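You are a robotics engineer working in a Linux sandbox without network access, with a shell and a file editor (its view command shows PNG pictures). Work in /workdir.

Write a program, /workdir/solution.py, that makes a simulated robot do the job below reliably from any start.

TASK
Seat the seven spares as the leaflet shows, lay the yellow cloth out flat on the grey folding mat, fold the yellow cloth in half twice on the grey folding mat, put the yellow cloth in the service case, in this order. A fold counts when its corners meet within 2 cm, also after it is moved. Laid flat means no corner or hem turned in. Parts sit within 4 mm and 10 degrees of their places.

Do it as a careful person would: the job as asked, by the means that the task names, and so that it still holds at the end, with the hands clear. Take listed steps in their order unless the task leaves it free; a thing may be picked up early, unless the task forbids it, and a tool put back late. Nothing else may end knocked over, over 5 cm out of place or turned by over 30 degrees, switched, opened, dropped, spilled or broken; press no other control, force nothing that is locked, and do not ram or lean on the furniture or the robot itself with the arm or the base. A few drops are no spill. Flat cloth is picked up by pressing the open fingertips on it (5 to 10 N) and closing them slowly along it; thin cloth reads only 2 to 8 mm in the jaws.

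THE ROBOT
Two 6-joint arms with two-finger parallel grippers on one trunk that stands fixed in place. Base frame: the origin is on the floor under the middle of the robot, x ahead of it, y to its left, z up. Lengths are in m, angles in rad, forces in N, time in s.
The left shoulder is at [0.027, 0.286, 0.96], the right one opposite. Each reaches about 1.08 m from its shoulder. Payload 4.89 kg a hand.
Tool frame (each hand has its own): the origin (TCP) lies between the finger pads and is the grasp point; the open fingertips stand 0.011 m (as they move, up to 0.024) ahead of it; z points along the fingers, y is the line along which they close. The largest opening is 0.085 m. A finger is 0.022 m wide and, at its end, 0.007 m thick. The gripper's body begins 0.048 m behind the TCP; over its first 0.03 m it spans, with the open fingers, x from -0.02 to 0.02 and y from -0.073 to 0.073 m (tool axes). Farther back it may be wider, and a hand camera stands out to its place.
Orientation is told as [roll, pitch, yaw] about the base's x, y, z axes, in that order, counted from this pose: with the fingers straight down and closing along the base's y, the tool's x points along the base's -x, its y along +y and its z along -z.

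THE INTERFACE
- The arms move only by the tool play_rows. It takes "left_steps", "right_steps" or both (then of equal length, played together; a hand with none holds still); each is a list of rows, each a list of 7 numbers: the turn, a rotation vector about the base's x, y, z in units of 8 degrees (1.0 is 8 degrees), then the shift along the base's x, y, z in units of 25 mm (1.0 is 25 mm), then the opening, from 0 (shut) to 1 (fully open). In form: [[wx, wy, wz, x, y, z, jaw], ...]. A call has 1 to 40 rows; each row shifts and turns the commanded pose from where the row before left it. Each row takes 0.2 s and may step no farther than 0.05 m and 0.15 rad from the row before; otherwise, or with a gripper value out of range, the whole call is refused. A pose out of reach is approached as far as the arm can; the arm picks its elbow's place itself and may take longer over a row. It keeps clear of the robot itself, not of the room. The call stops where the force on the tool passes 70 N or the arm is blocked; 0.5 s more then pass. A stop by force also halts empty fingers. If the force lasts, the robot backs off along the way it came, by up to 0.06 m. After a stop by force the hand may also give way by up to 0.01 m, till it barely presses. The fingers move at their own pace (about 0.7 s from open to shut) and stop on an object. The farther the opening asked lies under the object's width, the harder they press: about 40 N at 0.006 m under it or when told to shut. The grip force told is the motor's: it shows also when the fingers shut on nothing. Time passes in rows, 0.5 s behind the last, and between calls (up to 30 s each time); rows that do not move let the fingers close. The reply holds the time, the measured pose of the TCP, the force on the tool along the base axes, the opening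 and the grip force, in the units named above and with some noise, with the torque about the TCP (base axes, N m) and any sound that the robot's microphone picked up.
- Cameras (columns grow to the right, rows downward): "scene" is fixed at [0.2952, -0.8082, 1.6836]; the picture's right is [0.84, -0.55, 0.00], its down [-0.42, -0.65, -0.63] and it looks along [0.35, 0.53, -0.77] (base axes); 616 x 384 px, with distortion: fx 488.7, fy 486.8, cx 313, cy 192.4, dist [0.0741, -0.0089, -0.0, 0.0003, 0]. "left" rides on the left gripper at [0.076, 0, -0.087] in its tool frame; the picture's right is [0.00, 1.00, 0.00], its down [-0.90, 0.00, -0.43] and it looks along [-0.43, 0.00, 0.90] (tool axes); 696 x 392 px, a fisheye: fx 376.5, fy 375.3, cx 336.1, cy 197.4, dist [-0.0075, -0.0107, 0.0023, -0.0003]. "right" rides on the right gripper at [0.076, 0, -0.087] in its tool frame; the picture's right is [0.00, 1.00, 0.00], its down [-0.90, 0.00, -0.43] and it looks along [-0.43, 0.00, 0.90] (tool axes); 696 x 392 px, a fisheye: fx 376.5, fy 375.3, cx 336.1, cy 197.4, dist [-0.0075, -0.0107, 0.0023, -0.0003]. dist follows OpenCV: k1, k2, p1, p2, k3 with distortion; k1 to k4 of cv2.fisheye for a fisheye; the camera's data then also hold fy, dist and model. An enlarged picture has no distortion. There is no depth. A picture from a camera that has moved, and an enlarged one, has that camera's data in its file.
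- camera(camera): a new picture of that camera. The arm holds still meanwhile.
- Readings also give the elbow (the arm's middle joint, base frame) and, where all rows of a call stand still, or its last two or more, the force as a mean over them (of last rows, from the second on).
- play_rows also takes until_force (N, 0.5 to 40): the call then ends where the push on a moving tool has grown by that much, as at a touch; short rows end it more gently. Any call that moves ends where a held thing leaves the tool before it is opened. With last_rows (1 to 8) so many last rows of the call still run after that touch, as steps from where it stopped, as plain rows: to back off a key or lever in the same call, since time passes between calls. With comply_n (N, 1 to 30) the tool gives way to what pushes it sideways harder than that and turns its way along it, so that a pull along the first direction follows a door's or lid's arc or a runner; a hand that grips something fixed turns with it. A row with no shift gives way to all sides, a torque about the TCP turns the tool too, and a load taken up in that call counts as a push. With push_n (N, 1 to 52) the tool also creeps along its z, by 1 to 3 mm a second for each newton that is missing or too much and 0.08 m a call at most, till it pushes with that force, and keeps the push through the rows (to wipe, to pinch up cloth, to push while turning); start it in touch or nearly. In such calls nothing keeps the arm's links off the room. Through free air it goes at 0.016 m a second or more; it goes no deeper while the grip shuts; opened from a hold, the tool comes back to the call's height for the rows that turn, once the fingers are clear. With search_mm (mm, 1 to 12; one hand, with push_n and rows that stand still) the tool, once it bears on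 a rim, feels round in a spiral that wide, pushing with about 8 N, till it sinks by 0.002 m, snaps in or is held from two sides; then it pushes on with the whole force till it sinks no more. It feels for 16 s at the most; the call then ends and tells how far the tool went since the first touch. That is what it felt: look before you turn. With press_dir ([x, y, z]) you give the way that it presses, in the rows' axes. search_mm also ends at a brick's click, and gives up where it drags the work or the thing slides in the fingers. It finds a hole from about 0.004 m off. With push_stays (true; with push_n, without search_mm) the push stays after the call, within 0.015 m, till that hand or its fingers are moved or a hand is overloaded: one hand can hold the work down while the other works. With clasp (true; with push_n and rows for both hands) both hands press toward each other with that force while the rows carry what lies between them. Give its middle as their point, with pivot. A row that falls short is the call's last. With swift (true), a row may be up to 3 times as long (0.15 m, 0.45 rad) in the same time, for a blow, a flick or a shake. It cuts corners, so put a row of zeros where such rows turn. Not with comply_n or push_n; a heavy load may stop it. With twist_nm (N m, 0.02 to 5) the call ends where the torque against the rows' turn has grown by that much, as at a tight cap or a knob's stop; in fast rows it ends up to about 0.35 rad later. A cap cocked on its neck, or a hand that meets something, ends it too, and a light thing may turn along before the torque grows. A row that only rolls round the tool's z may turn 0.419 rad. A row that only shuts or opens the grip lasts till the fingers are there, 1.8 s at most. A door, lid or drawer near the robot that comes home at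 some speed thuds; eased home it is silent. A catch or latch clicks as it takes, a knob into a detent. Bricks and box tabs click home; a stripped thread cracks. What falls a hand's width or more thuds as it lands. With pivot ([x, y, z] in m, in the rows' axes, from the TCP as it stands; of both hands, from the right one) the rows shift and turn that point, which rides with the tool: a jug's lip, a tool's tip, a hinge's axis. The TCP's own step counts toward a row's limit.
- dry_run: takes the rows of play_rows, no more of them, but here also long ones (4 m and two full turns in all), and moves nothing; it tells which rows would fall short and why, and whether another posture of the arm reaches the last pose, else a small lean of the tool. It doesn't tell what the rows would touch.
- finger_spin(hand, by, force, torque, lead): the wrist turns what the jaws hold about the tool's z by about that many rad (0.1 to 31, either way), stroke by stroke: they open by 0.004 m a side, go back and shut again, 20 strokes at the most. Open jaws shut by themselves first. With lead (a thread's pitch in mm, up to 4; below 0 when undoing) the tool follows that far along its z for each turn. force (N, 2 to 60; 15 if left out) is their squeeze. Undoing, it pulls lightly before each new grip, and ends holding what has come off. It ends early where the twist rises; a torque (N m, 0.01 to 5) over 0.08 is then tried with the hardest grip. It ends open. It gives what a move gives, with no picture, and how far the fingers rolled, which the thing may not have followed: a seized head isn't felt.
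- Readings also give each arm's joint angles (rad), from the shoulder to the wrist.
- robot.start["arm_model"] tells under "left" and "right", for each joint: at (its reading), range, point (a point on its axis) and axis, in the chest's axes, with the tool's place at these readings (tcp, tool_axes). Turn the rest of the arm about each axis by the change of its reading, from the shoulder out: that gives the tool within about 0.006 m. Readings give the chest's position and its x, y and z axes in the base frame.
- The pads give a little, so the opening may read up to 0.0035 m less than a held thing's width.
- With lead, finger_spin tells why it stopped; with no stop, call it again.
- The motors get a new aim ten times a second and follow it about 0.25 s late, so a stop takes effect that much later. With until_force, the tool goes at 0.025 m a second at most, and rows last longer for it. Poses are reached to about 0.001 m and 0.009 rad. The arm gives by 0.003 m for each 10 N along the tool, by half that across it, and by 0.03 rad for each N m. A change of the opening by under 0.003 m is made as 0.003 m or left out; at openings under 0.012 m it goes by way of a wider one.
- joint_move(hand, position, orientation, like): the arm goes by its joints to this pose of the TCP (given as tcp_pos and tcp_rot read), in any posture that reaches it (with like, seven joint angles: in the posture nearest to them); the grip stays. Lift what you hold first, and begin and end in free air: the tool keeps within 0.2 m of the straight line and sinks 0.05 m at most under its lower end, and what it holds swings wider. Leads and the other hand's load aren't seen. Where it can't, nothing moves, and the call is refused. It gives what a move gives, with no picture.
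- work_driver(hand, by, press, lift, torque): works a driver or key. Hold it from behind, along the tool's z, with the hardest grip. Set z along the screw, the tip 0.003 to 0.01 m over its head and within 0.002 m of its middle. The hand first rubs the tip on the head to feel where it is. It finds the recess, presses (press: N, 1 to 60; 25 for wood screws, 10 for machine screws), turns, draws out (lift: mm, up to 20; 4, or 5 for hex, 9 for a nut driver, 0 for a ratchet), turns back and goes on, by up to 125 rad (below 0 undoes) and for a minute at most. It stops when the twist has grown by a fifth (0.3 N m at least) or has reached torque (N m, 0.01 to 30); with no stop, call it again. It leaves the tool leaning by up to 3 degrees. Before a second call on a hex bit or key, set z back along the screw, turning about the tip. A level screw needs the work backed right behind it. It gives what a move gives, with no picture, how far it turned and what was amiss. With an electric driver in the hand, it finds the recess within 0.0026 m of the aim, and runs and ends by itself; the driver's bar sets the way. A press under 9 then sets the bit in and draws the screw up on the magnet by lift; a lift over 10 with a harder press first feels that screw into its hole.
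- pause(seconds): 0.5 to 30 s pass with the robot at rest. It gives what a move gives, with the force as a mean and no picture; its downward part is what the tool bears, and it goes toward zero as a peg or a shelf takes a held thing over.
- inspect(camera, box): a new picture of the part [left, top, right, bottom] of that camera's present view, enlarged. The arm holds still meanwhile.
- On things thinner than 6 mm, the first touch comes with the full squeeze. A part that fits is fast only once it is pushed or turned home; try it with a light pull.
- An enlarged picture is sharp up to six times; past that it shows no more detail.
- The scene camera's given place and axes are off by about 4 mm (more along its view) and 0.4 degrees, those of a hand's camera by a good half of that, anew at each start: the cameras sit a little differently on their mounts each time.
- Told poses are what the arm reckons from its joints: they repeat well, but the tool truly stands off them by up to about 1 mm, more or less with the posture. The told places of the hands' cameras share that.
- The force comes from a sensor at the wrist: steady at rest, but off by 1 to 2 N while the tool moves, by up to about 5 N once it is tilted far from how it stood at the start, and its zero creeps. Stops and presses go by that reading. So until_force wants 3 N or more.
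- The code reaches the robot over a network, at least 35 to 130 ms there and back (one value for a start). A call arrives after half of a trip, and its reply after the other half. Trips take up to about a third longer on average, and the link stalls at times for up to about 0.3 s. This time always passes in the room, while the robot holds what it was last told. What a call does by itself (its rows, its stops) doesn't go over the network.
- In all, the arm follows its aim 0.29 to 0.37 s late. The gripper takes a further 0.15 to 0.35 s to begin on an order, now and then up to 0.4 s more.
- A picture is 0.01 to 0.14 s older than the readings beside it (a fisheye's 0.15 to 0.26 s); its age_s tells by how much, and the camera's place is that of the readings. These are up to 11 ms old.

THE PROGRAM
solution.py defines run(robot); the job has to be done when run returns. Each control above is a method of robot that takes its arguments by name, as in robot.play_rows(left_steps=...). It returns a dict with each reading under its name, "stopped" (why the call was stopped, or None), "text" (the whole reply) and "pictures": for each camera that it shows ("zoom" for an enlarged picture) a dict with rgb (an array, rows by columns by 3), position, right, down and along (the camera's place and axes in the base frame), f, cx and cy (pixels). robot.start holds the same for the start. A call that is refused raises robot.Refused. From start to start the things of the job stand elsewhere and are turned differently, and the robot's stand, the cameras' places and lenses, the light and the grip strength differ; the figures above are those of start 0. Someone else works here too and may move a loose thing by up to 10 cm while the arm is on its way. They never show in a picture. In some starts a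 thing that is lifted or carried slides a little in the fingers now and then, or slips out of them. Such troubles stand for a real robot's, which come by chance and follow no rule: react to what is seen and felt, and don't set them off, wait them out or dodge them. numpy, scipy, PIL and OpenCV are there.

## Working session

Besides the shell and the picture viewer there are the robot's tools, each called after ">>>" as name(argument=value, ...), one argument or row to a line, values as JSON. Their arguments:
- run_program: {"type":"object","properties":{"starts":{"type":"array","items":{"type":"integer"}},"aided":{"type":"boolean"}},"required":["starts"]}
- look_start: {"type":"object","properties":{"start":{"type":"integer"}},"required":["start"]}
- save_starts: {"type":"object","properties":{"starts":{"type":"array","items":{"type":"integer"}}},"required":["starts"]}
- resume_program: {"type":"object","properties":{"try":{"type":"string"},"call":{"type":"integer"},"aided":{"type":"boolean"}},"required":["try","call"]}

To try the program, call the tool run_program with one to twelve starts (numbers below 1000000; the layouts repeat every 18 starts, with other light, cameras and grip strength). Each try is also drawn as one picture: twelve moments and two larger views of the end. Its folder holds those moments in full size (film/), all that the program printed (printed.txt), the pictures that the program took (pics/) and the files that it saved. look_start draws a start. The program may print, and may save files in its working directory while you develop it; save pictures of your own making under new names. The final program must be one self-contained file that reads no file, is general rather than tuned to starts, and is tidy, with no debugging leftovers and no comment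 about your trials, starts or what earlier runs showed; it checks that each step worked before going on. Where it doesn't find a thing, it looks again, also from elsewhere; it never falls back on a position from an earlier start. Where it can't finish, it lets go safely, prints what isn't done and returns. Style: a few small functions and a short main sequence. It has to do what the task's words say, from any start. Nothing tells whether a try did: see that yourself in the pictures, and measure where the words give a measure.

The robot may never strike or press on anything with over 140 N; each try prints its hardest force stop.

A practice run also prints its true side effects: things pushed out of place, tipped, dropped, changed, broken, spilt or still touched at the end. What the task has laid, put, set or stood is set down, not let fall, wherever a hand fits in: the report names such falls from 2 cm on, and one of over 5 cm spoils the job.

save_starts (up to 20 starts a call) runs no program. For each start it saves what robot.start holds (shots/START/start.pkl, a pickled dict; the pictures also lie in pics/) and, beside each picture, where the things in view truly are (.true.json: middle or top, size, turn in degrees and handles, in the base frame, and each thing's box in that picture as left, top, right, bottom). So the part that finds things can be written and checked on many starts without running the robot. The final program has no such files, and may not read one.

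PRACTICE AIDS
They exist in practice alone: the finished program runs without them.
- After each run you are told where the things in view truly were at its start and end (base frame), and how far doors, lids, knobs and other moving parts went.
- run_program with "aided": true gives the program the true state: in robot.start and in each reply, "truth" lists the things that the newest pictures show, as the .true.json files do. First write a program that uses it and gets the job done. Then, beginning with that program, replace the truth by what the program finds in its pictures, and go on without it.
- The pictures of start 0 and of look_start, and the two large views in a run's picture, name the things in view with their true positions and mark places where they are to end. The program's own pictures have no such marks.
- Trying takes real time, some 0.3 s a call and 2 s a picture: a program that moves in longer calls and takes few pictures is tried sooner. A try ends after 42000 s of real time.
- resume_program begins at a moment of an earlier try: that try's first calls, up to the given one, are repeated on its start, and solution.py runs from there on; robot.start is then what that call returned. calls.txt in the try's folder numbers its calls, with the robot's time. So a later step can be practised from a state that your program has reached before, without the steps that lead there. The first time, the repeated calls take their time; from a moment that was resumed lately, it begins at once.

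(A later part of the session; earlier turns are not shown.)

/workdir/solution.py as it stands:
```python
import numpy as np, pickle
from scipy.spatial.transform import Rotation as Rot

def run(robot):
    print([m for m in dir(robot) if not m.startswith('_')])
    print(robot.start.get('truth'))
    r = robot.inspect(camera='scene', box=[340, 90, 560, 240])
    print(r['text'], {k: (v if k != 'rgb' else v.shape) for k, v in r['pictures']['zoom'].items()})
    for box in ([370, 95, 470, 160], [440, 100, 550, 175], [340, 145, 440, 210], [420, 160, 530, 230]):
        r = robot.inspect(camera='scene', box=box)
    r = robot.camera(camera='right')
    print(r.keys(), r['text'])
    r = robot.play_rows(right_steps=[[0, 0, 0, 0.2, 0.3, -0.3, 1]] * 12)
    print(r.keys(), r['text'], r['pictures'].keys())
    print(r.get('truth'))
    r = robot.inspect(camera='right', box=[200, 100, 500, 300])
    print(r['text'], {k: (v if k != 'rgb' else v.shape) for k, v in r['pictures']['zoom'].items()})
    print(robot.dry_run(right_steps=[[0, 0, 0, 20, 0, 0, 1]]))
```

>>> run_program(
  starts=[12],
  aided=true,
)

```text
start 12: the program ran to its end; ended at 4 s after 9 calls; force stops 0; side effects: none; picture: runs/002_start12/film.png
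truly, at the start (base frame, m): oil bottle middle [0.884, -0.511, 0.782], turned -78.0 degrees; grease pot middle [0.577, -0.48, 0.762], turned -122.0 degrees; filter cartridge middle [0.588, -0.416, 0.764], turned -89.0 degrees; spare relay middle [0.734, -0.395, 0.762], turned 105.0 degrees; shock absorber middle [0.796, -0.54, 0.77], turned -61.0 degrees; suction cup middle [0.629, -0.555, 0.761], turned 43.0 degrees; suction cup middle [0.948, -0.373, 0.761], turned 165.0 degrees; yellow cloth middle [0.7, 0.299, 0.758], its own corners [[0.691, 0.383, 0.741], [0.677, 0.3, 0.742], [0.701, 0.168, 0.743], [0.615, 0.303, 0.745]], 29% lying open; grey folding mat top [0.738, 0.043, 0.742], turned -90.0 degrees; case top [0.661, -0.25, 0.744], turned -90.0 degrees; service case middle [0.72, -0.25, 0.752], turned -90.0 degrees
truly, at the end (base frame, m): oil bottle middle [0.884, -0.511, 0.782], turned -78.0 degrees; grease pot middle [0.577, -0.48, 0.762], turned -122.0 degrees; filter cartridge middle [0.588, -0.416, 0.764], turned -89.0 degrees; spare relay middle [0.734, -0.395, 0.762], turned 105.0 degrees; shock absorber middle [0.796, -0.54, 0.77], turned -61.0 degrees; suction cup middle [0.629, -0.555, 0.761], turned 43.0 degrees; suction cup middle [0.948, -0.373, 0.761], turned 165.0 degrees; yellow cloth middle [0.7, 0.299, 0.758], its own corners [[0.691, 0.383, 0.741], [0.677, 0.3, 0.742], [0.701, 0.168, 0.743], [0.615, 0.303, 0.745]], 29% lying open; grey folding mat top [0.738, 0.043, 0.742], turned -90.0 degrees; case top [0.661, -0.25, 0.744], turned -90.0 degrees; service case middle [0.72, -0.25, 0.752], turned -90.0 degrees
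: [0.184, 0.184], 'yaw': -90.0}, {'name': 'service case', 'centre': [0.72, -0.25, 0.752], 'size': [0.192, 0.304, 0.024], 'yaw': -90.0, 'tilt': 0, 'foot_top_z': [0.74, 0.764]}]
2.13 times; it has an f, cx and cy of its own {'position': array([ 0.5993, -0.3295,  1.0848]), 'right': array([0.0018, 1.    , 0.0021]), 'down': array([ 0.9024, -0.0026,  0.4309]), 'along': array([ 0.4309,  0.0011, -0.9024]), 'f': 801.0, 'cx': 311.5, 'cy': 341.4, 'age_s': 0.244, 'rgb': (696, 696, 3)}
{'stopped': None, 'text': 'right hand would fall short: row 1 (row 1: joint 3 at its end (1 is at the shoulder); short by 0.24 m and 0.0 rad; no clear posture reaches the last pose from here)', 'right hand would fall short': 'row 1 (row 1: joint 3 at its end (1 is at the shoulder); short by 0.24 m and 0.0 rad; no clear posture reaches the last pose from here)', 'truth': [{'name': 'oil bottle', 'centre': [0.884, -0.511, 0.782], 'size': [0.03, 0.03, 0.085], 'yaw': -78.0, 'tilt': 0, 'foot_top_z': [0.74, 0.825]}, {'name': 'grease pot', 'centre': [0.577, -0.48, 0.762], 'size': [0.04, 0.04, 0.045], 'yaw': -122.0, 'tilt': 0, 'foot_top_z': [0.74, 0.785]}, {'name': 'filter cartridge', 'centre': [0.588, -0.416, 0.764], 'size': [0.024, 0.024, 0.049], 'yaw': -89.0, 'tilt': 0, 'foot_top_z': [0.74, 0.789]}, {'name': 'spare relay', 'centre': [0.734, -0.395, 0.762], 'size': [0.028, 0.028, 0.044], 'yaw': 105.0, 'tilt': 0, 'foot_top_z': [0.74, 0.784]}, {'name': 'shock absorber', 'centre': [0.796, -0.54, 0.77], 'size': [0.02, 0.02, 0.061], 'yaw': -61.0, 'tilt': 0, 'foot_top_z': [0.74, 0.801]}, {'name': 'suction cup', 'centre': [0.629, -0.555, 0.761], 'size': [0.03, 0.03, 0.043], 'yaw': 43.0, 'tilt': 0, 'foot_top_z': [0.74, 0.783]}, {'name': 'suction cup', 'centre': [0.948, -0.373, 0.761], 'size': [0.03, 0.03, 0.043], 'yaw':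 165.0, 'tilt': 0, 'foot_top_z': [0.74, 0.783]}, {'name': 'yellow cloth', 'centre': [0.7, 0.299, 0.758], 'corners': [[0.754, 0.17, 0.744], [0.666, 0.406, 0.752], [0.615, 0.303, 0.745], [0.701, 0.168, 0.743]], 'top_z': 0.803, 'own_corners': [[0.691, 0.383, 0.741], [0.677, 0.3, 0.742], [0.701, 0.168, 0.743], [0.615, 0.303, 0.745]], 'lies_open': 0.29}, {'name': 'grey folding mat', 'top': [0.738, 0.043, 0.742], 'size': [0.356, 0.356], 'yaw': -90.0}, {'name': 'case', 'top': [0.661, -0.25, 0.744], 'size': [0.184, 0.184], 'yaw': -90.0}, {'name': 'service case', 'centre': [0.72, -0.25, 0.752], 'size': [0.192, 0.304, 0.024], 'yaw': -90.0, 'tilt': 0, 'foot_top_z': [0.74, 0.764]}], 'pictures': {}}
```

```bash
cd /workdir; ls -R runs; cat runs/002_start12/calls.txt; cut -c1-900 runs/002_start12/printed.txt
```

```text
runs:
002_start12

runs/002_start12:
calls.txt
film
film.png
pics
printed.txt
solution.py

runs/002_start12/film:
00_0s.png
01_0s.png
02_0s.png
03_0s.png
04_0s.png
05_0s.png
06_4s.png
07_4s.png
08_4s.png
09_4s.png
10_4s.png
11_4s.png

runs/002_start12/pics:
000_left.json
000_left.png
000_right.json
000_right.png
000_scene.json
000_scene.png
001_zoom.json
001_zoom.png
002_zoom.json
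002_zoom.png
003_zoom.json
003_zoom.png
004_zoom.json
004_zoom.png
005_zoom.json
005_zoom.png
006_right.json
006_right.png
008_zoom.json
008_zoom.png
1 0.1 s inspect
2 0.1 s inspect
3 0.1 s inspect
4 0.2 s inspect
5 0.3 s inspect
6 0.3 s camera
7 3.4 s play_rows
8 3.5 s inspect
9 3.5 s dry_run
['Refused', 'start']
[{'name': 'oil bottle', 'centre': [0.884, -0.511, 0.782], 'size': [0.03, 0.03, 0.085], 'yaw': -78.0, 'tilt': 0, 'foot_top_z': [0.74, 0.825]}, {'name': 'grease pot', 'centre': [0.577, -0.48, 0.762], 'size': [0.04, 0.04, 0.045], 'yaw': -122.0, 'tilt': 0, 'foot_top_z': [0.74, 0.785]}, {'name': 'filter cartridge', 'centre': [0.588, -0.416, 0.764], 'size': [0.024, 0.024, 0.049], 'yaw': -89.0, 'tilt': 0, 'foot_top_z': [0.74, 0.789]}, {'name': 'spare relay', 'centre': [0.734, -0.395, 0.762], 'size': [0.028, 0.028, 0.044], 'yaw': 105.0, 'tilt': 0, 'foot_top_z': [0.74, 0.784]}, {'name': 'shock absorber', 'centre': [0.796, -0.54, 0.77], 'size': [0.02, 0.02, 0.061], 'yaw': -61.0, 'tilt': 0, 'foot_top_z': [0.74, 0.801]}, {'name': 'suction cup', 'centre': [0.629, -0.555, 0.761], 'size': [0.03, 0.03, 0.043], 'yaw': 43.0, 'tilt': 0, 'foot_top_z': [0.74, 0.783]}, {'name': 'suction cup', 'centre': [0.948
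2.56 times; it has an f, cx and cy of its own {'position': array([ 0.0867, -0.804 ,  1.0735]), 'right': array([ 0.7121, -0.7021,  0.    ]), 'down': array([-0.1754, -0.1779, -0.9683]), 'along': array([ 0.6798,  0.6895, -0.2498]), 'f': 1236.6, 'cx': -37.3, 'cy': 262.6, 'age_s': 0.06, 'rgb': (385, 616, 3)}
dict_keys(['stopped', 'text', 'taken', 'truth', 'pictures']) taken
dict_keys(['stopped', 'text', 'clock', 'left_tcp_pos', 'left_tcp_rot', 'left_ft_force', 'left_wrist_torque', 'left_width', 'left_finger_force', 'left_joint angles', 'left_elbow', 'right_tcp_pos', 'right_tcp_rot', 'right_ft_force', 'right_wrist_torque', 'right_width', 'right_finger_force', 'right_joint angles', 'right_elbow', "right joints allow a turn about the tool's z of", 'chest position', 'chest axes', 'truth', 'pictures']) clock: 3.4
left_tcp_pos: [0.5442, 0.1353, 1.0695]
left_tcp_rot: [-0.002, -0.002, 0.001]
left_ft_force: [-0.1, -0.1, 0.1]
left_wrist_torque: [0.02, -0.01, 0.0]
left_width: 0.0853
left_finger_force: 0.1
left_joint angles: [0.29, 0.14, 0.0, 1.609, 1.751, 1.569, 0.291]
left_elbow: [0.115, 0.3959, 1.3811]
right_tcp_pos: [0.6752, -0.3299, 0.998]
right_tcp_rot: [0.002, 0.0, -0.002]
right_ft_force: [0.4, -0.3, 0.4]
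right_wrist_torque: [0.05, 0.05, 0.0]
right_width: 0.0853
right_finger_force: 0.1
right_joint angles: [-0.072, 0.323, 0.0, 1.567, 1.89, 1.569, -0.072]
right_elbow: [0.1952, -0.4227, 1.3629]
right joints allow a turn about the tool's z of: [3.142, -2.967]
chest position: [0.0, 0.0, 0.96]
chest axes: [[1.0, 0.0, -0.0001], [0.0, 1.0, 0.0], [0.0001, 0.0, 1.0]] dict_keys([])
[{'name': 'oil bottle', 'centre': [0.884, -0.511, 0.782], 'size': [0.03, 0.03, 0.085], 'yaw': -78.0, 'tilt': 0, 'foot_top_z': [0.74, 0.825]}, {'name': 'grease pot', 'centre': [0.577, -0.48, 0.762], 'size': [0.04, 0.04, 0.045], 'yaw': -122.0, 'tilt': 0, 'foot_top_z': [0.74, 0.785]}, {'name': 'filter cartridge', 'centre': [0.588, -0.416, 0.764], 'size': [0.024, 0.024, 0.049], 'yaw': -89.0, 'tilt': 0, 'foot_top_z': [0.74, 0.789]}, {'name': 'spare relay', 'centre': [0.734, -0.395, 0.762], 'size': [0.028, 0.028, 0.044], 'yaw': 105.0, 'tilt': 0, 'foot_top_z': [0.74, 0.784]}, {'name': 'shock absorber', 'centre': [0.796, -0.54, 0.77], 'size': [0.02, 0.02, 0.061], 'yaw': -61.0, 'tilt': 0, 'foot_top_z': [0.74, 0.801]}, {'name': 'suction cup', 'centre': [0.629, -0.555, 0.761], 'size': [0.03, 0.03, 0.043], 'yaw': 43.0, 'tilt': 0, 'foot_top_z': [0.74, 0.783]}, {'name': 'suction cup', 'centre': [0.948
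2.13 times; it has an f, cx and cy of its own {'position': array([ 0.5993, -0.3295,  1.0848]), 'right': array([0.0018, 1.    , 0.0021]), 'down': array([ 0.9024, -0.0026,  0.4309]), 'along': array([ 0.4309,  0.0011, -0.9024]), 'f': 801.0, 'cx': 311.5, 'cy': 341.4, 'age_s': 0.244, 'rgb': (696, 696, 3)}
{'stopped': None, 'text': 'right hand would fall short: row 1 (row 1: joint 3 at its end (1 is at the shoulder); short by 0.24 m and 0.0 rad; no clear posture reaches the last pose from here)', 'right hand would fall short': 'row 1 (row 1: joint 3 at its end (1 is at the shoulder); short by 0.24 m and 0.0 rad; no clear posture reaches the last pose from here)', 'truth': [{'name': 'oil bottle', 'centre': [0.884, -0.511, 0.782], 'size': [0.03, 0.03, 0.085], 'yaw': -78.0, 'tilt': 0, 'foot_top_z': [0.74, 0.825]}, {'name': 'grease pot', 'centre': [0.577, -0.48, 0.762], 'size': [0.04, 0.04, 0.045], 'yaw': -122.0, 'tilt': 0, 'foot_top_z': [0.74, 0.785]}, {'name': 'filter cartridge', 'centre': [0.588, -0.416, 0.764], 'size': [0.024, 0.024, 0.049], 'yaw': -89.0, 'tilt': 0, 'foot_top_z': [0.74, 0.789]}, {'name': 'spare relay', 'centre': [0.734, -0.395, 0.762], 'size': [0.028, 0.028, 0.044], 'yaw':
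```

View /workdir/runs/002_start12/film.png

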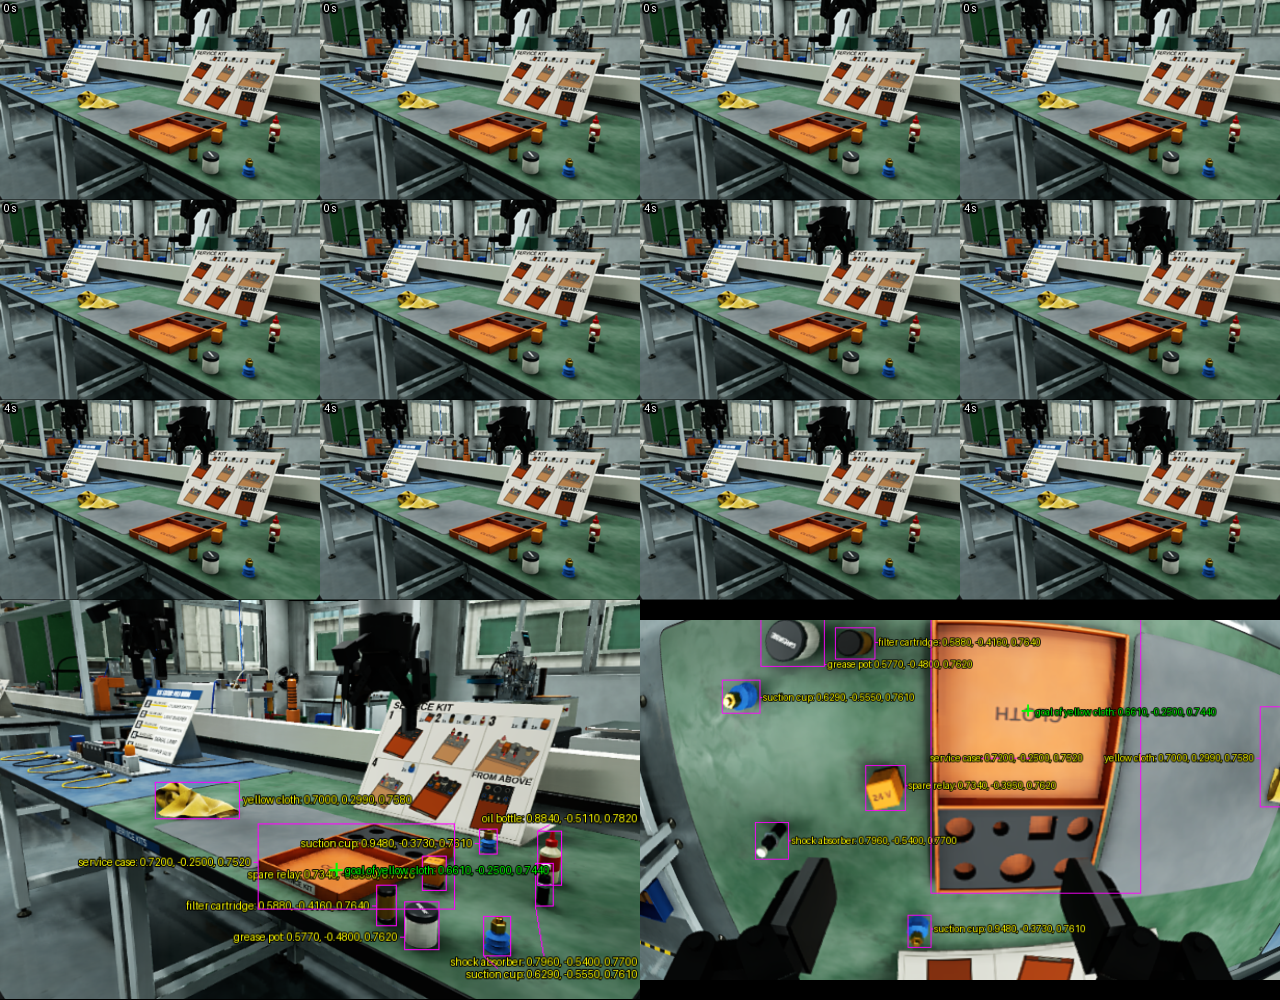

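```bash
cd /workdir; python3 -c "
import cv2,numpy as np
ims=[cv2.imread(f'runs/002_start12/pics/00{i}_zoom.png') for i in range(2,6)]
print([i.shape for i in ims])
ims=[cv2.resize(i,(924,577),interpolation=cv2.INTER_CUBIC) for i in ims]
cv2.imwrite('/tmp/a.png',np.vstack([np.hstack(ims[:2]),np.hstack(ims[2:])]))
"
```

```text
[(385, 616, 3), (385, 616, 3), (385, 616, 3), (385, 616, 3)]
```

View /tmp/a.png

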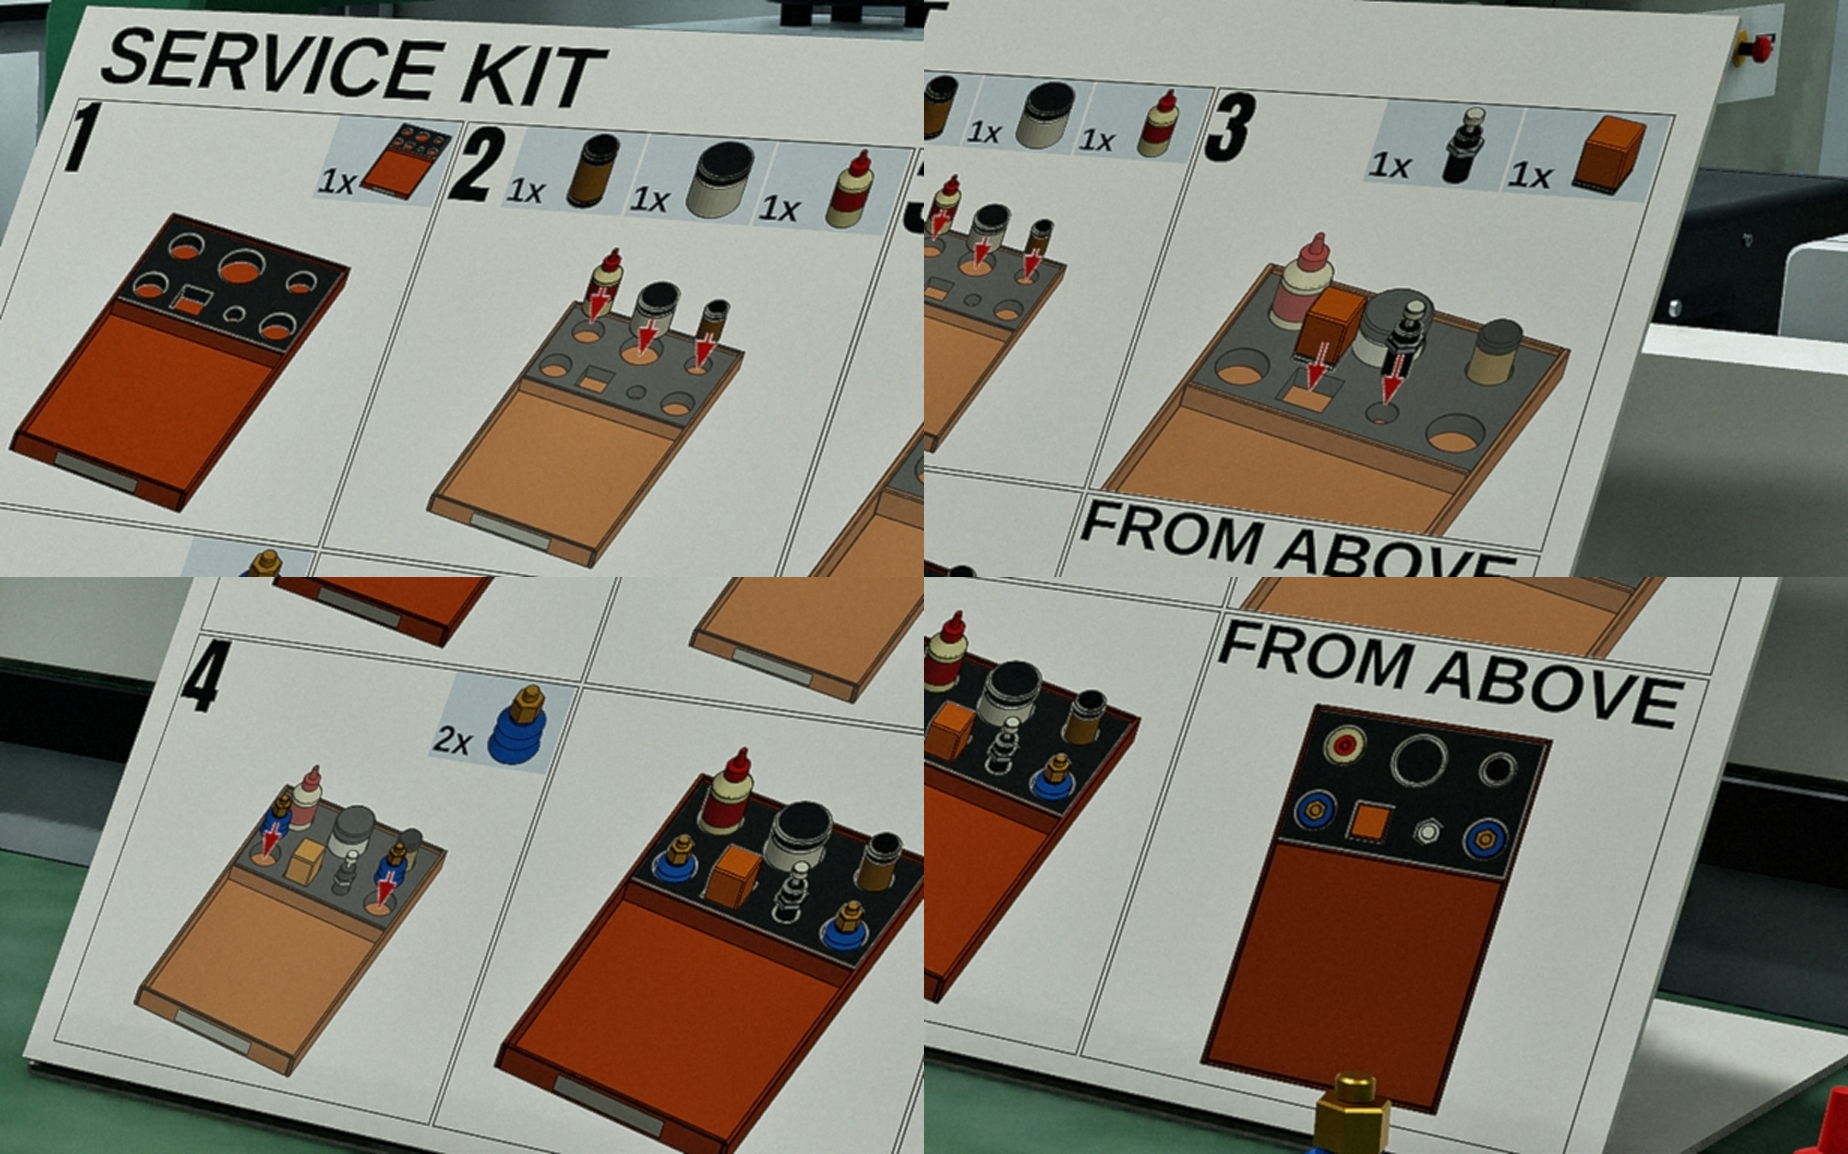

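View /workdir/runs/002_start12/pics/008_zoom.png

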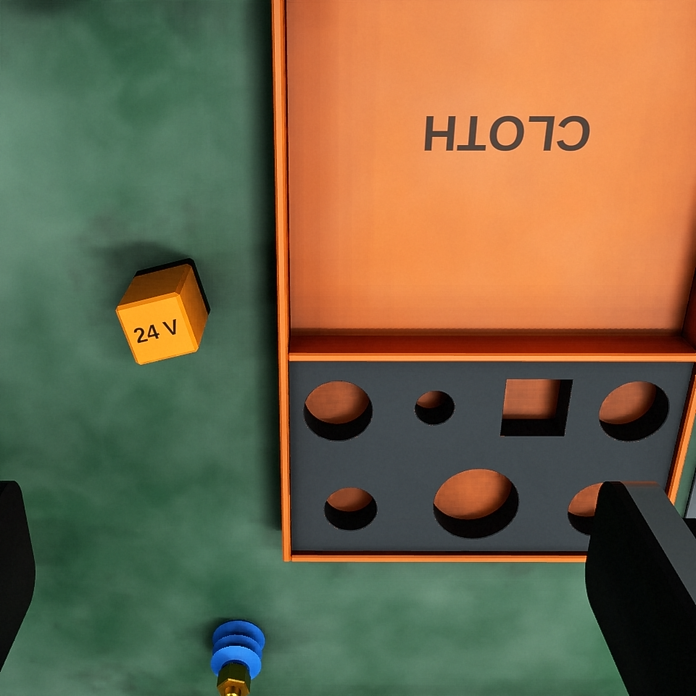

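```bash
cd /workdir; pip list 2>/dev/null | head -50; which gcc g++ cc; mkdir -p dev; cat > dev/lib0.py <<'EOF'
import numpy as np, cv2, pickle, time
from scipy.spatial.transform import Rotation as Rot

R0 = np.diag([-1., 1., -1.])
def rot(yaw=0., pitch=0., roll=0.):
    """yaw about z; pitch>0 leans the fingers away from the camera side (forward)."""
    return Rot.from_euler('xyz', [roll, -pitch, yaw], degrees=True).as_matrix() @ R0

class Bot:
    def __init__(s, robot):
        s.robot = robot; s.r = robot.start
        s.jaw = {h: (s.r[h + '_width'] / 0.085 if s.r[h + '_finger_force'] < 3 else 0.) for h in ('left', 'right')}
        s.jaw = {h: min(1., max(0., v)) for h, v in s.jaw.items()}
        s.n = 0; s.t0 = time.time()
    def pos(s, h): return np.array(s.r[h + '_tcp_pos'])
    def R(s, h): return Rot.from_euler('xyz', s.r[h + '_tcp_rot']).as_matrix() @ R0
    def force(s, h): return np.array(s.r[h + '_ft_force'])
    def width(s, h): return s.r[h + '_width']
    def play(s, rows, **kw):
        n = max(len(v) for v in rows.values())
        for i in range(0, n, 40):
            s.r = s.robot.play_rows(**{h + '_steps': [list(map(float, x)) for x in v[i:i + 40]] for h, v in rows.items()}, **kw)
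            s.n += 1
            if s.r['stopped']:
                print('  stopped:', s.r['stopped']); break
        return s.r['stopped']
    def path(s, legs, step=0.03, turn=0.12, **kw):
        """legs: list of {hand: (pos, R, jaw)}"""
        hands = {h for l in legs for h in l}
        cur = {h: (s.pos(h), s.R(h), s.jaw[h]) for h in hands}
        rows = {h: [] for h in hands}
        for leg in legs:
            d = {}
            for h in hands:
                g = tuple(leg.get(h, ())) + (None,) * 3
                new = [c if x is None else x for c, x in zip(cur[h], g)]
                new[0] = np.array(new[0], float)
                d[h] = (new[0] - cur[h][0], Rot.from_matrix(new[1] @ cur[h][1].T).as_rotvec(), cur[h][2], new[2])
                cur[h] = new
            n = leg.get('n') or max(1, int(np.ceil(max(max(np.linalg.norm(a) / leg.get('step', step), np.linalg.norm(b) / turn) for a, b, _, _ in d.values()))))
            for h, (a, b, j0, j1) in d.items():
                for i in range(n):
                    rows[h].append(list(b / n / np.radians(8)) + list(a / n / 0.025) + [j0 + (j1 - j0) * (i + 1) / n if leg.get('slow') else j1])
        for h in hands: s.jaw[h] = cur[h][2]
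        return s.play(rows, **kw)
    def go(s, h, p=None, R=None, jaw=None, **kw):
        return s.path([{h: (p, R, jaw)}], **kw)
    def cam(s, c):
        r = s.robot.camera(camera=c); s.n += 1; s.truth = r.get('truth'); return r['pictures'][c]
    def zoom(s, c, box):
        r = s.robot.inspect(camera=c, box=[int(b) for b in box]); s.n += 1; s.truth = r.get('truth'); return r['pictures']['zoom']
    def say(s, tag, h):
        print('%3d %5.0fs(real %4.0f) %-12s %s p=%s w=%.4f F=%s g=%.0f' % (s.n, s.r['clock'], time.time() - s.t0, tag, h, s.pos(h), s.width(h), s.force(h), s.r[h + '_finger_force']))
    def thing(s, name, truth=None):
        return [t for t in (truth or s.r['truth']) if t['name'] == name][0]

def project(pic, P):
    P = np.asarray(P, float)
    q = (P - pic['position']) @ np.array([pic['right'], pic['down'], pic['along']]).T
    x, y, z = q[..., 0], q[..., 1], q[..., 2]
    k = pic.get('dist')
    if pic.get('model') == 'fisheye':
        r = np.hypot(x, y) + 1e-12; t = np.arctan2(r, z)
        s = t * (1 + k[0] * t**2 + k[1] * t**4 + k[2] * t**6 + k[3] * t**8) / r
    else:
        s = 1 / np.maximum(z, 1e-6)
        if k is not None:
            r2 = (x * x + y * y) * s * s; s = s * (1 + k[0] * r2 + k[1] * r2 * r2)
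    return np.stack([pic['cx'] + pic['f'] * x * s, pic['cy'] + pic.get('fy', pic['f']) * y * s], -1)

def box_of(pic, P, half):
    c = project(pic, P); d = np.linalg.norm(np.asarray(P) - pic['position']); r = pic['f'] * half / d
    H, W = pic['rgb'].shape[:2]
    return [max(0, c[0] - r), max(0, c[1] - r), min(W, c[0] + r), min(H, c[1] + r)]
EOF
cat > dev/e1.py <<'EOF'
def run(robot):
    b = Bot(robot)
    cl = b.thing('yellow cloth'); mat = np.array(b.thing('grey folding mat')['top'])
    c = np.array(cl['centre'])
    b.go('left', [c[0] + 0.0, c[1], 0.95], rot(0, -15), 1); b.say('look', 'left')
    pic = b.cam('left'); b.zoom('left', box_of(pic, c, 0.16)); b.zoom('left', box_of(pic, cl['own_corners'][3], 0.05))
    b.go('left', [c[0], c[1], 0.83], rot(0), 0.6)
    b.go('left', [c[0], c[1], 0.745], until_force=4, step=0.005); b.say('touch', 'left')
    b.path([{'left': (None, None, 0), 'n': 10, 'slow': True}], push_n=6); b.say('shut', 'left')
    b.go('left', [c[0], c[1], 0.95]); b.say('lift', 'left')
    b.cam('scene')
    b.path([{'left': ([mat[0], mat[1] + 0.15, 1.15],), 'right': ([mat[0] - 0.1, mat[1] - 0.2, 0.95], rot(90, 55))}]); b.say('lift', 'left')
    print(b.thing('yellow cloth'))
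    b.cam('scene'); b.cam('right'); b.cam('left')
    for yaw in (45, 90):
        b.go('left', None, rot(yaw)); b.cam('right')
    b.path([{'left': ([mat[0], mat[1] + 0.15, 1.03],)}, {'left': ([mat[0], mat[1] + 0.42, 0.77],)}], step=0.015)
    b.go('left', jaw=0.7); b.say('drop', 'left')
    b.go('left', [mat[0], mat[1] + 0.42, 0.9])
    b.go('left', [mat[0], mat[1] + 0.28, 1.0], rot(0, -15), 1)
    pic = b.cam('left'); print(b.thing('yellow cloth', b.truth))
    b.zoom('left', box_of(pic, b.thing('yellow cloth', b.truth)['centre'], 0.2))
    b.say('end', 'left')
EOF
cat dev/lib0.py dev/e1.py > solution.py
```

```text
which: no gcc in (/usr/local/sbin:/usr/local/bin:/usr/sbin:/usr/bin:/sbin:/bin)
which: no g++ in (/usr/local/sbin:/usr/local/bin:/usr/sbin:/usr/bin:/sbin:/bin)
which: no cc in (/usr/local/sbin:/usr/local/bin:/usr/sbin:/usr/bin:/sbin:/bin)
```

>>> run_program(
  starts=[12],
  aided=true,
)

```text
start 12: the program crashed; ended at 10 s after 6 calls; force stops 0; side effects: sk cloth is still touched; picture: runs/003_start12/film.png
truly, at the start (base frame, m): oil bottle middle [0.884, -0.511, 0.782], turned -78.0 degrees; grease pot middle [0.577, -0.48, 0.762], turned -122.0 degrees; filter cartridge middle [0.588, -0.416, 0.764], turned -89.0 degrees; spare relay middle [0.734, -0.395, 0.762], turned 105.0 degrees; shock absorber middle [0.796, -0.54, 0.77], turned -61.0 degrees; suction cup middle [0.629, -0.555, 0.761], turned 43.0 degrees; suction cup middle [0.948, -0.373, 0.761], turned 165.0 degrees; yellow cloth middle [0.7, 0.299, 0.758], its own corners [[0.691, 0.383, 0.741], [0.677, 0.3, 0.742], [0.701, 0.168, 0.743], [0.615, 0.303, 0.745]], 29% lying open; grey folding mat top [0.738, 0.043, 0.742], turned -90.0 degrees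; case top [0.661, -0.25, 0.744], turned -90.0 degrees; service case middle [0.72, -0.25, 0.752], turned -90.0 degrees
truly, at the end (base frame, m): oil bottle middle [0.884, -0.511, 0.782], turned -78.0 degrees; grease pot middle [0.577, -0.48, 0.762], turned -122.0 degrees; filter cartridge middle [0.588, -0.416, 0.764], turned -89.0 degrees; spare relay middle [0.734, -0.395, 0.762], turned 105.0 degrees; shock absorber middle [0.796, -0.54, 0.77], turned -61.0 degrees; suction cup middle [0.629, -0.555, 0.761], turned 43.0 degrees; suction cup middle [0.948, -0.373, 0.761], turned 165.0 degrees; yellow cloth middle [0.701, 0.3, 0.749], its own corners [[0.691, 0.382, 0.741], [0.676, 0.301, 0.743], [0.701, 0.168, 0.743], [0.613, 0.304, 0.743]], 29% lying open; grey folding mat top [0.738, 0.043, 0.742], turned -90.0 degrees; case top [0.661, -0.25, 0.744], turned -90.0 degrees; service case middle [0.72, -0.25, 0.752], turned -90.0 degrees; yellow plug middle [0.712, 0.714, 0.747], turned -90.0 degrees
  1     3s(real    2) look         left p=[0.7    0.2988 0.95  ] w=0.0853 F=[ 0.1  0.5 -0.2] g=0
  stopped: stopped in row 15 (left hand): the force on the tool changed by as much as was asked; the commanded pose now lies on the row's line, as far along as the tool got
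  6    10s(real   15) touch        left p=[0.7009 0.2991 0.7688] w=0.0511 F=[ 0.4 -0.2  2.1] g=0
Traceback (most recent call last):
  File "solution.py", line 83, in run
    b.path([{'left': (None, None, 0), 'n': 10, 'slow': True}], push_n=6); b.say('shut', 'left')
    ~~~~~~^^^^^^^^^^^^^^^^^^^^^^^^^^^^^^^^^^^^^^^^^^^^^^^^^^^^^^^^^^^^^^
  File "solution.py", line 30, in path
    cur = {h: (s.pos(h), s.R(h), s.jaw[h]) for h in hands}
               ~~~~~^^^
  File "solution.py", line 15, in pos
    def pos(s, h): return np.array(s.r[h + '_tcp_pos'])
                                   ~~~^^^^^^^^^^^^^^^^
KeyError: 'slow_tcp_pos'
```

```bash
cd /workdir; sed -i "s/hands = {h for l in legs for h in l}/hands = {h for l in legs for h in l if h in ('left', 'right')}/" dev/lib0.py; cat dev/lib0.py dev/e1.py > solution.py; python3 -c "
import importlib.metadata as m
print(sorted((d.metadata['Name'],d.version) for d in m.distributions()))"; python3 --version
```

```text
[('PyOpenGL', '3.1.10'), ('absl-py', '2.2.2'), ('etils', '1.12.0'), ('fsspec', '2024.12.0'), ('glfw', '2.10.0'), ('importlib_resources', '6.4.4'), ('mujoco', '3.10.0'), ('numpy', '2.3.5'), ('opencv-python-headless', '4.12.0.88'), ('pillow', '12.3.0'), ('scipy', '1.16.1'), ('typing_extensions', '4.15.0'), ('zipp', '3.21.0')]
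Python 3.13.15
```

>>> run_program(
  starts=[12],
  aided=true,
)

```text
start 12: the program ran to its end; ended at 39 s after 23 calls; force stops 0; side effects: none; picture: runs/004_start12/film.png
truly, at the start (base frame, m): oil bottle middle [0.884, -0.511, 0.782], turned -78.0 degrees; grease pot middle [0.577, -0.48, 0.762], turned -122.0 degrees; filter cartridge middle [0.588, -0.416, 0.764], turned -89.0 degrees; spare relay middle [0.734, -0.395, 0.762], turned 105.0 degrees; shock absorber middle [0.796, -0.54, 0.77], turned -61.0 degrees; suction cup middle [0.629, -0.555, 0.761], turned 43.0 degrees; suction cup middle [0.948, -0.373, 0.761], turned 165.0 degrees; yellow cloth middle [0.7, 0.299, 0.758], its own corners [[0.691, 0.383, 0.741], [0.677, 0.3, 0.742], [0.701, 0.168, 0.743], [0.615, 0.303, 0.745]], 29% lying open; grey folding mat top [0.738, 0.043, 0.742], turned -90.0 degrees; case top [0.661, -0.25, 0.744], turned -90.0 degrees; service case middle [0.72, -0.25, 0.752], turned -90.0 degrees
truly, at the end (base frame, m): oil bottle middle [0.884, -0.511, 0.782], turned -78.0 degrees; grease pot middle [0.577, -0.48, 0.762], turned -122.0 degrees; filter cartridge middle [0.588, -0.416, 0.764], turned -89.0 degrees; spare relay middle [0.734, -0.395, 0.762], turned 105.0 degrees; shock absorber middle [0.796, -0.54, 0.77], turned -61.0 degrees; suction cup middle [0.629, -0.555, 0.761], turned 43.0 degrees; suction cup middle [0.948, -0.373, 0.761], turned 165.0 degrees; yellow cloth middle [0.729, 0.373, 0.749], its own corners [[0.766, 0.376, 0.741], [0.724, 0.235, 0.743], [0.737, 0.26, 0.759], [0.736, 0.385, 0.761]], 37% lying open; grey folding mat top [0.738, 0.043, 0.742], turned -90.0 degrees; case top [0.661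, -0.25, 0.744], turned -90.0 degrees; service case middle [0.72, -0.25, 0.752], turned -90.0 degrees
  1     3s(real    2) look         left p=[0.7    0.2988 0.95  ] w=0.0853 F=[ 0.1  0.5 -0.2] g=0
  stopped: stopped in row 15 (left hand): the force on the tool changed by as much as was asked; the commanded pose now lies on the row's line, as far along as the tool got
  6     9s(real   15) touch        left p=[0.7002 0.2981 0.7685] w=0.0511 F=[0.5 0.5 2.1] g=0
  7    13s(real   36) shut         left p=[0.7001 0.2979 0.7703] w=0.0040 F=[-0.6 -0.2  5.5] g=38
  8    16s(real   48) lift         left p=[0.7004 0.2997 0.946 ] w=0.0040 F=[-0.2  0.1 -0.1] g=39
 10    20s(real   64) lift         left p=[0.7379 0.1936 1.1502] w=0.0040 F=[-0.2  0.  -0.2] g=39
{'name': 'yellow cloth', 'centre': [0.736, 0.187, 1.023], 'corners': [[0.761, 0.114, 0.921], [0.76, 0.254, 0.978], [0.674, 0.209, 1.09], [0.68, 0.146, 1.11]], 'top_z': 1.141, 'own_corners': [[0.777, 0.179, 0.992], [0.762, 0.17, 0.868], [0.704, 0.201, 0.919], [0.674, 0.209, 1.09]], 'lies_open': 0.15}
 19    33s(real  125) drop         left p=[0.7373 0.4641 0.7712] w=0.0598 F=[-0.5  0.   0.9] g=0
{'name': 'yellow cloth', 'centre': [0.729, 0.373, 0.749], 'corners': [[0.796, 0.431, 0.742], [0.701, 0.492, 0.75], [0.641, 0.318, 0.747], [0.724, 0.235, 0.743]], 'top_z': 0.773, 'own_corners': [[0.766, 0.376, 0.741], [0.724, 0.235, 0.743], [0.737, 0.26, 0.759], [0.736, 0.385, 0.761]], 'lies_open': 0.37}
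 23    39s(real  131) end          left p=[0.7376 0.3226 1.0007] w=0.0853 F=[ 0.2  0.2 -0.1] g=0
```

View /workdir/runs/003_start12/pics/002_zoom.png

```text
The path /workdir/runs/003_start12/pics/002_zoom.png does not exist. Please provide a valid path.
```

View /workdir/runs/003_start12/pics/003_zoom.png

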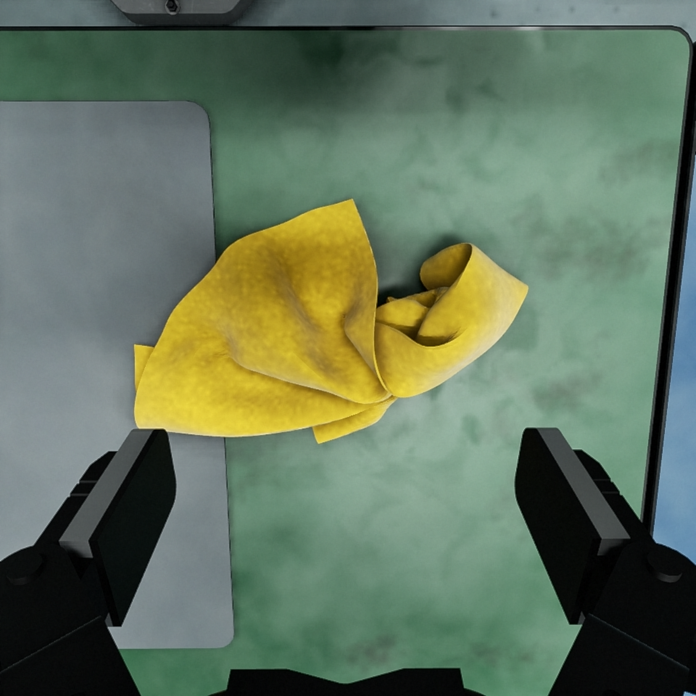

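```bash
cd /workdir; ls runs/004_start12/pics; cat > dev/sheet.py <<'EOF'
import sys, cv2, numpy as np, glob, os
def sheet(files, cols, w, out='/tmp/a.png', h=None):
    ims = []
    for f in files:
        im = cv2.imread(f) if isinstance(f, str) else f
        s = w / im.shape[1]
        if h: s = min(s, h / im.shape[0])
        im = cv2.resize(im, None, fx=s, fy=s, interpolation=cv2.INTER_AREA if s < 1 else cv2.INTER_CUBIC)
        if isinstance(f, str):
            t = '/'.join(f.split('/')[-3::2])[:-4] if f.count('/') > 1 else f
            cv2.putText(im, t, (3, 14), 0, 0.45, (0, 0, 0), 3); cv2.putText(im, t, (3, 14), 0, 0.45, (255, 255, 255), 1)
        ims.append(im)
    rows = []
    for i in range(0, len(ims), cols):
        r = ims[i:i + cols]; H = max(x.shape[0] for x in r)
        row = np.zeros((H, w * cols, 3), np.uint8)
        for j, x in enumerate(r): row[:x.shape[0], j * w:j * w + min(w, x.shape[1])] = x[:, :w]
        rows.append(row)
    cv2.imwrite(out, np.vstack(rows))
if __name__ == '__main__':
    sheet(sys.argv[3:], int(sys.argv[1]), int(sys.argv[2]))
EOF
python3 dev/sheet.py 3 600 $(ls runs/004_start12/pics/*.png | tail -n +4)
```

```text
000_left.json
000_left.png
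000_right.json
000_right.png
000_scene.json
000_scene.png
002_left.json
002_left.png
003_zoom.json
003_zoom.png
004_zoom.json
004_zoom.png
011_scene.json
011_scene.png
013_scene.json
013_scene.png
014_right.json
014_right.png
015_left.json
015_left.png
017_right.json
017_right.png
019_right.json
019_right.png
026_left.json
026_left.png
027_zoom.json
027_zoom.png
```

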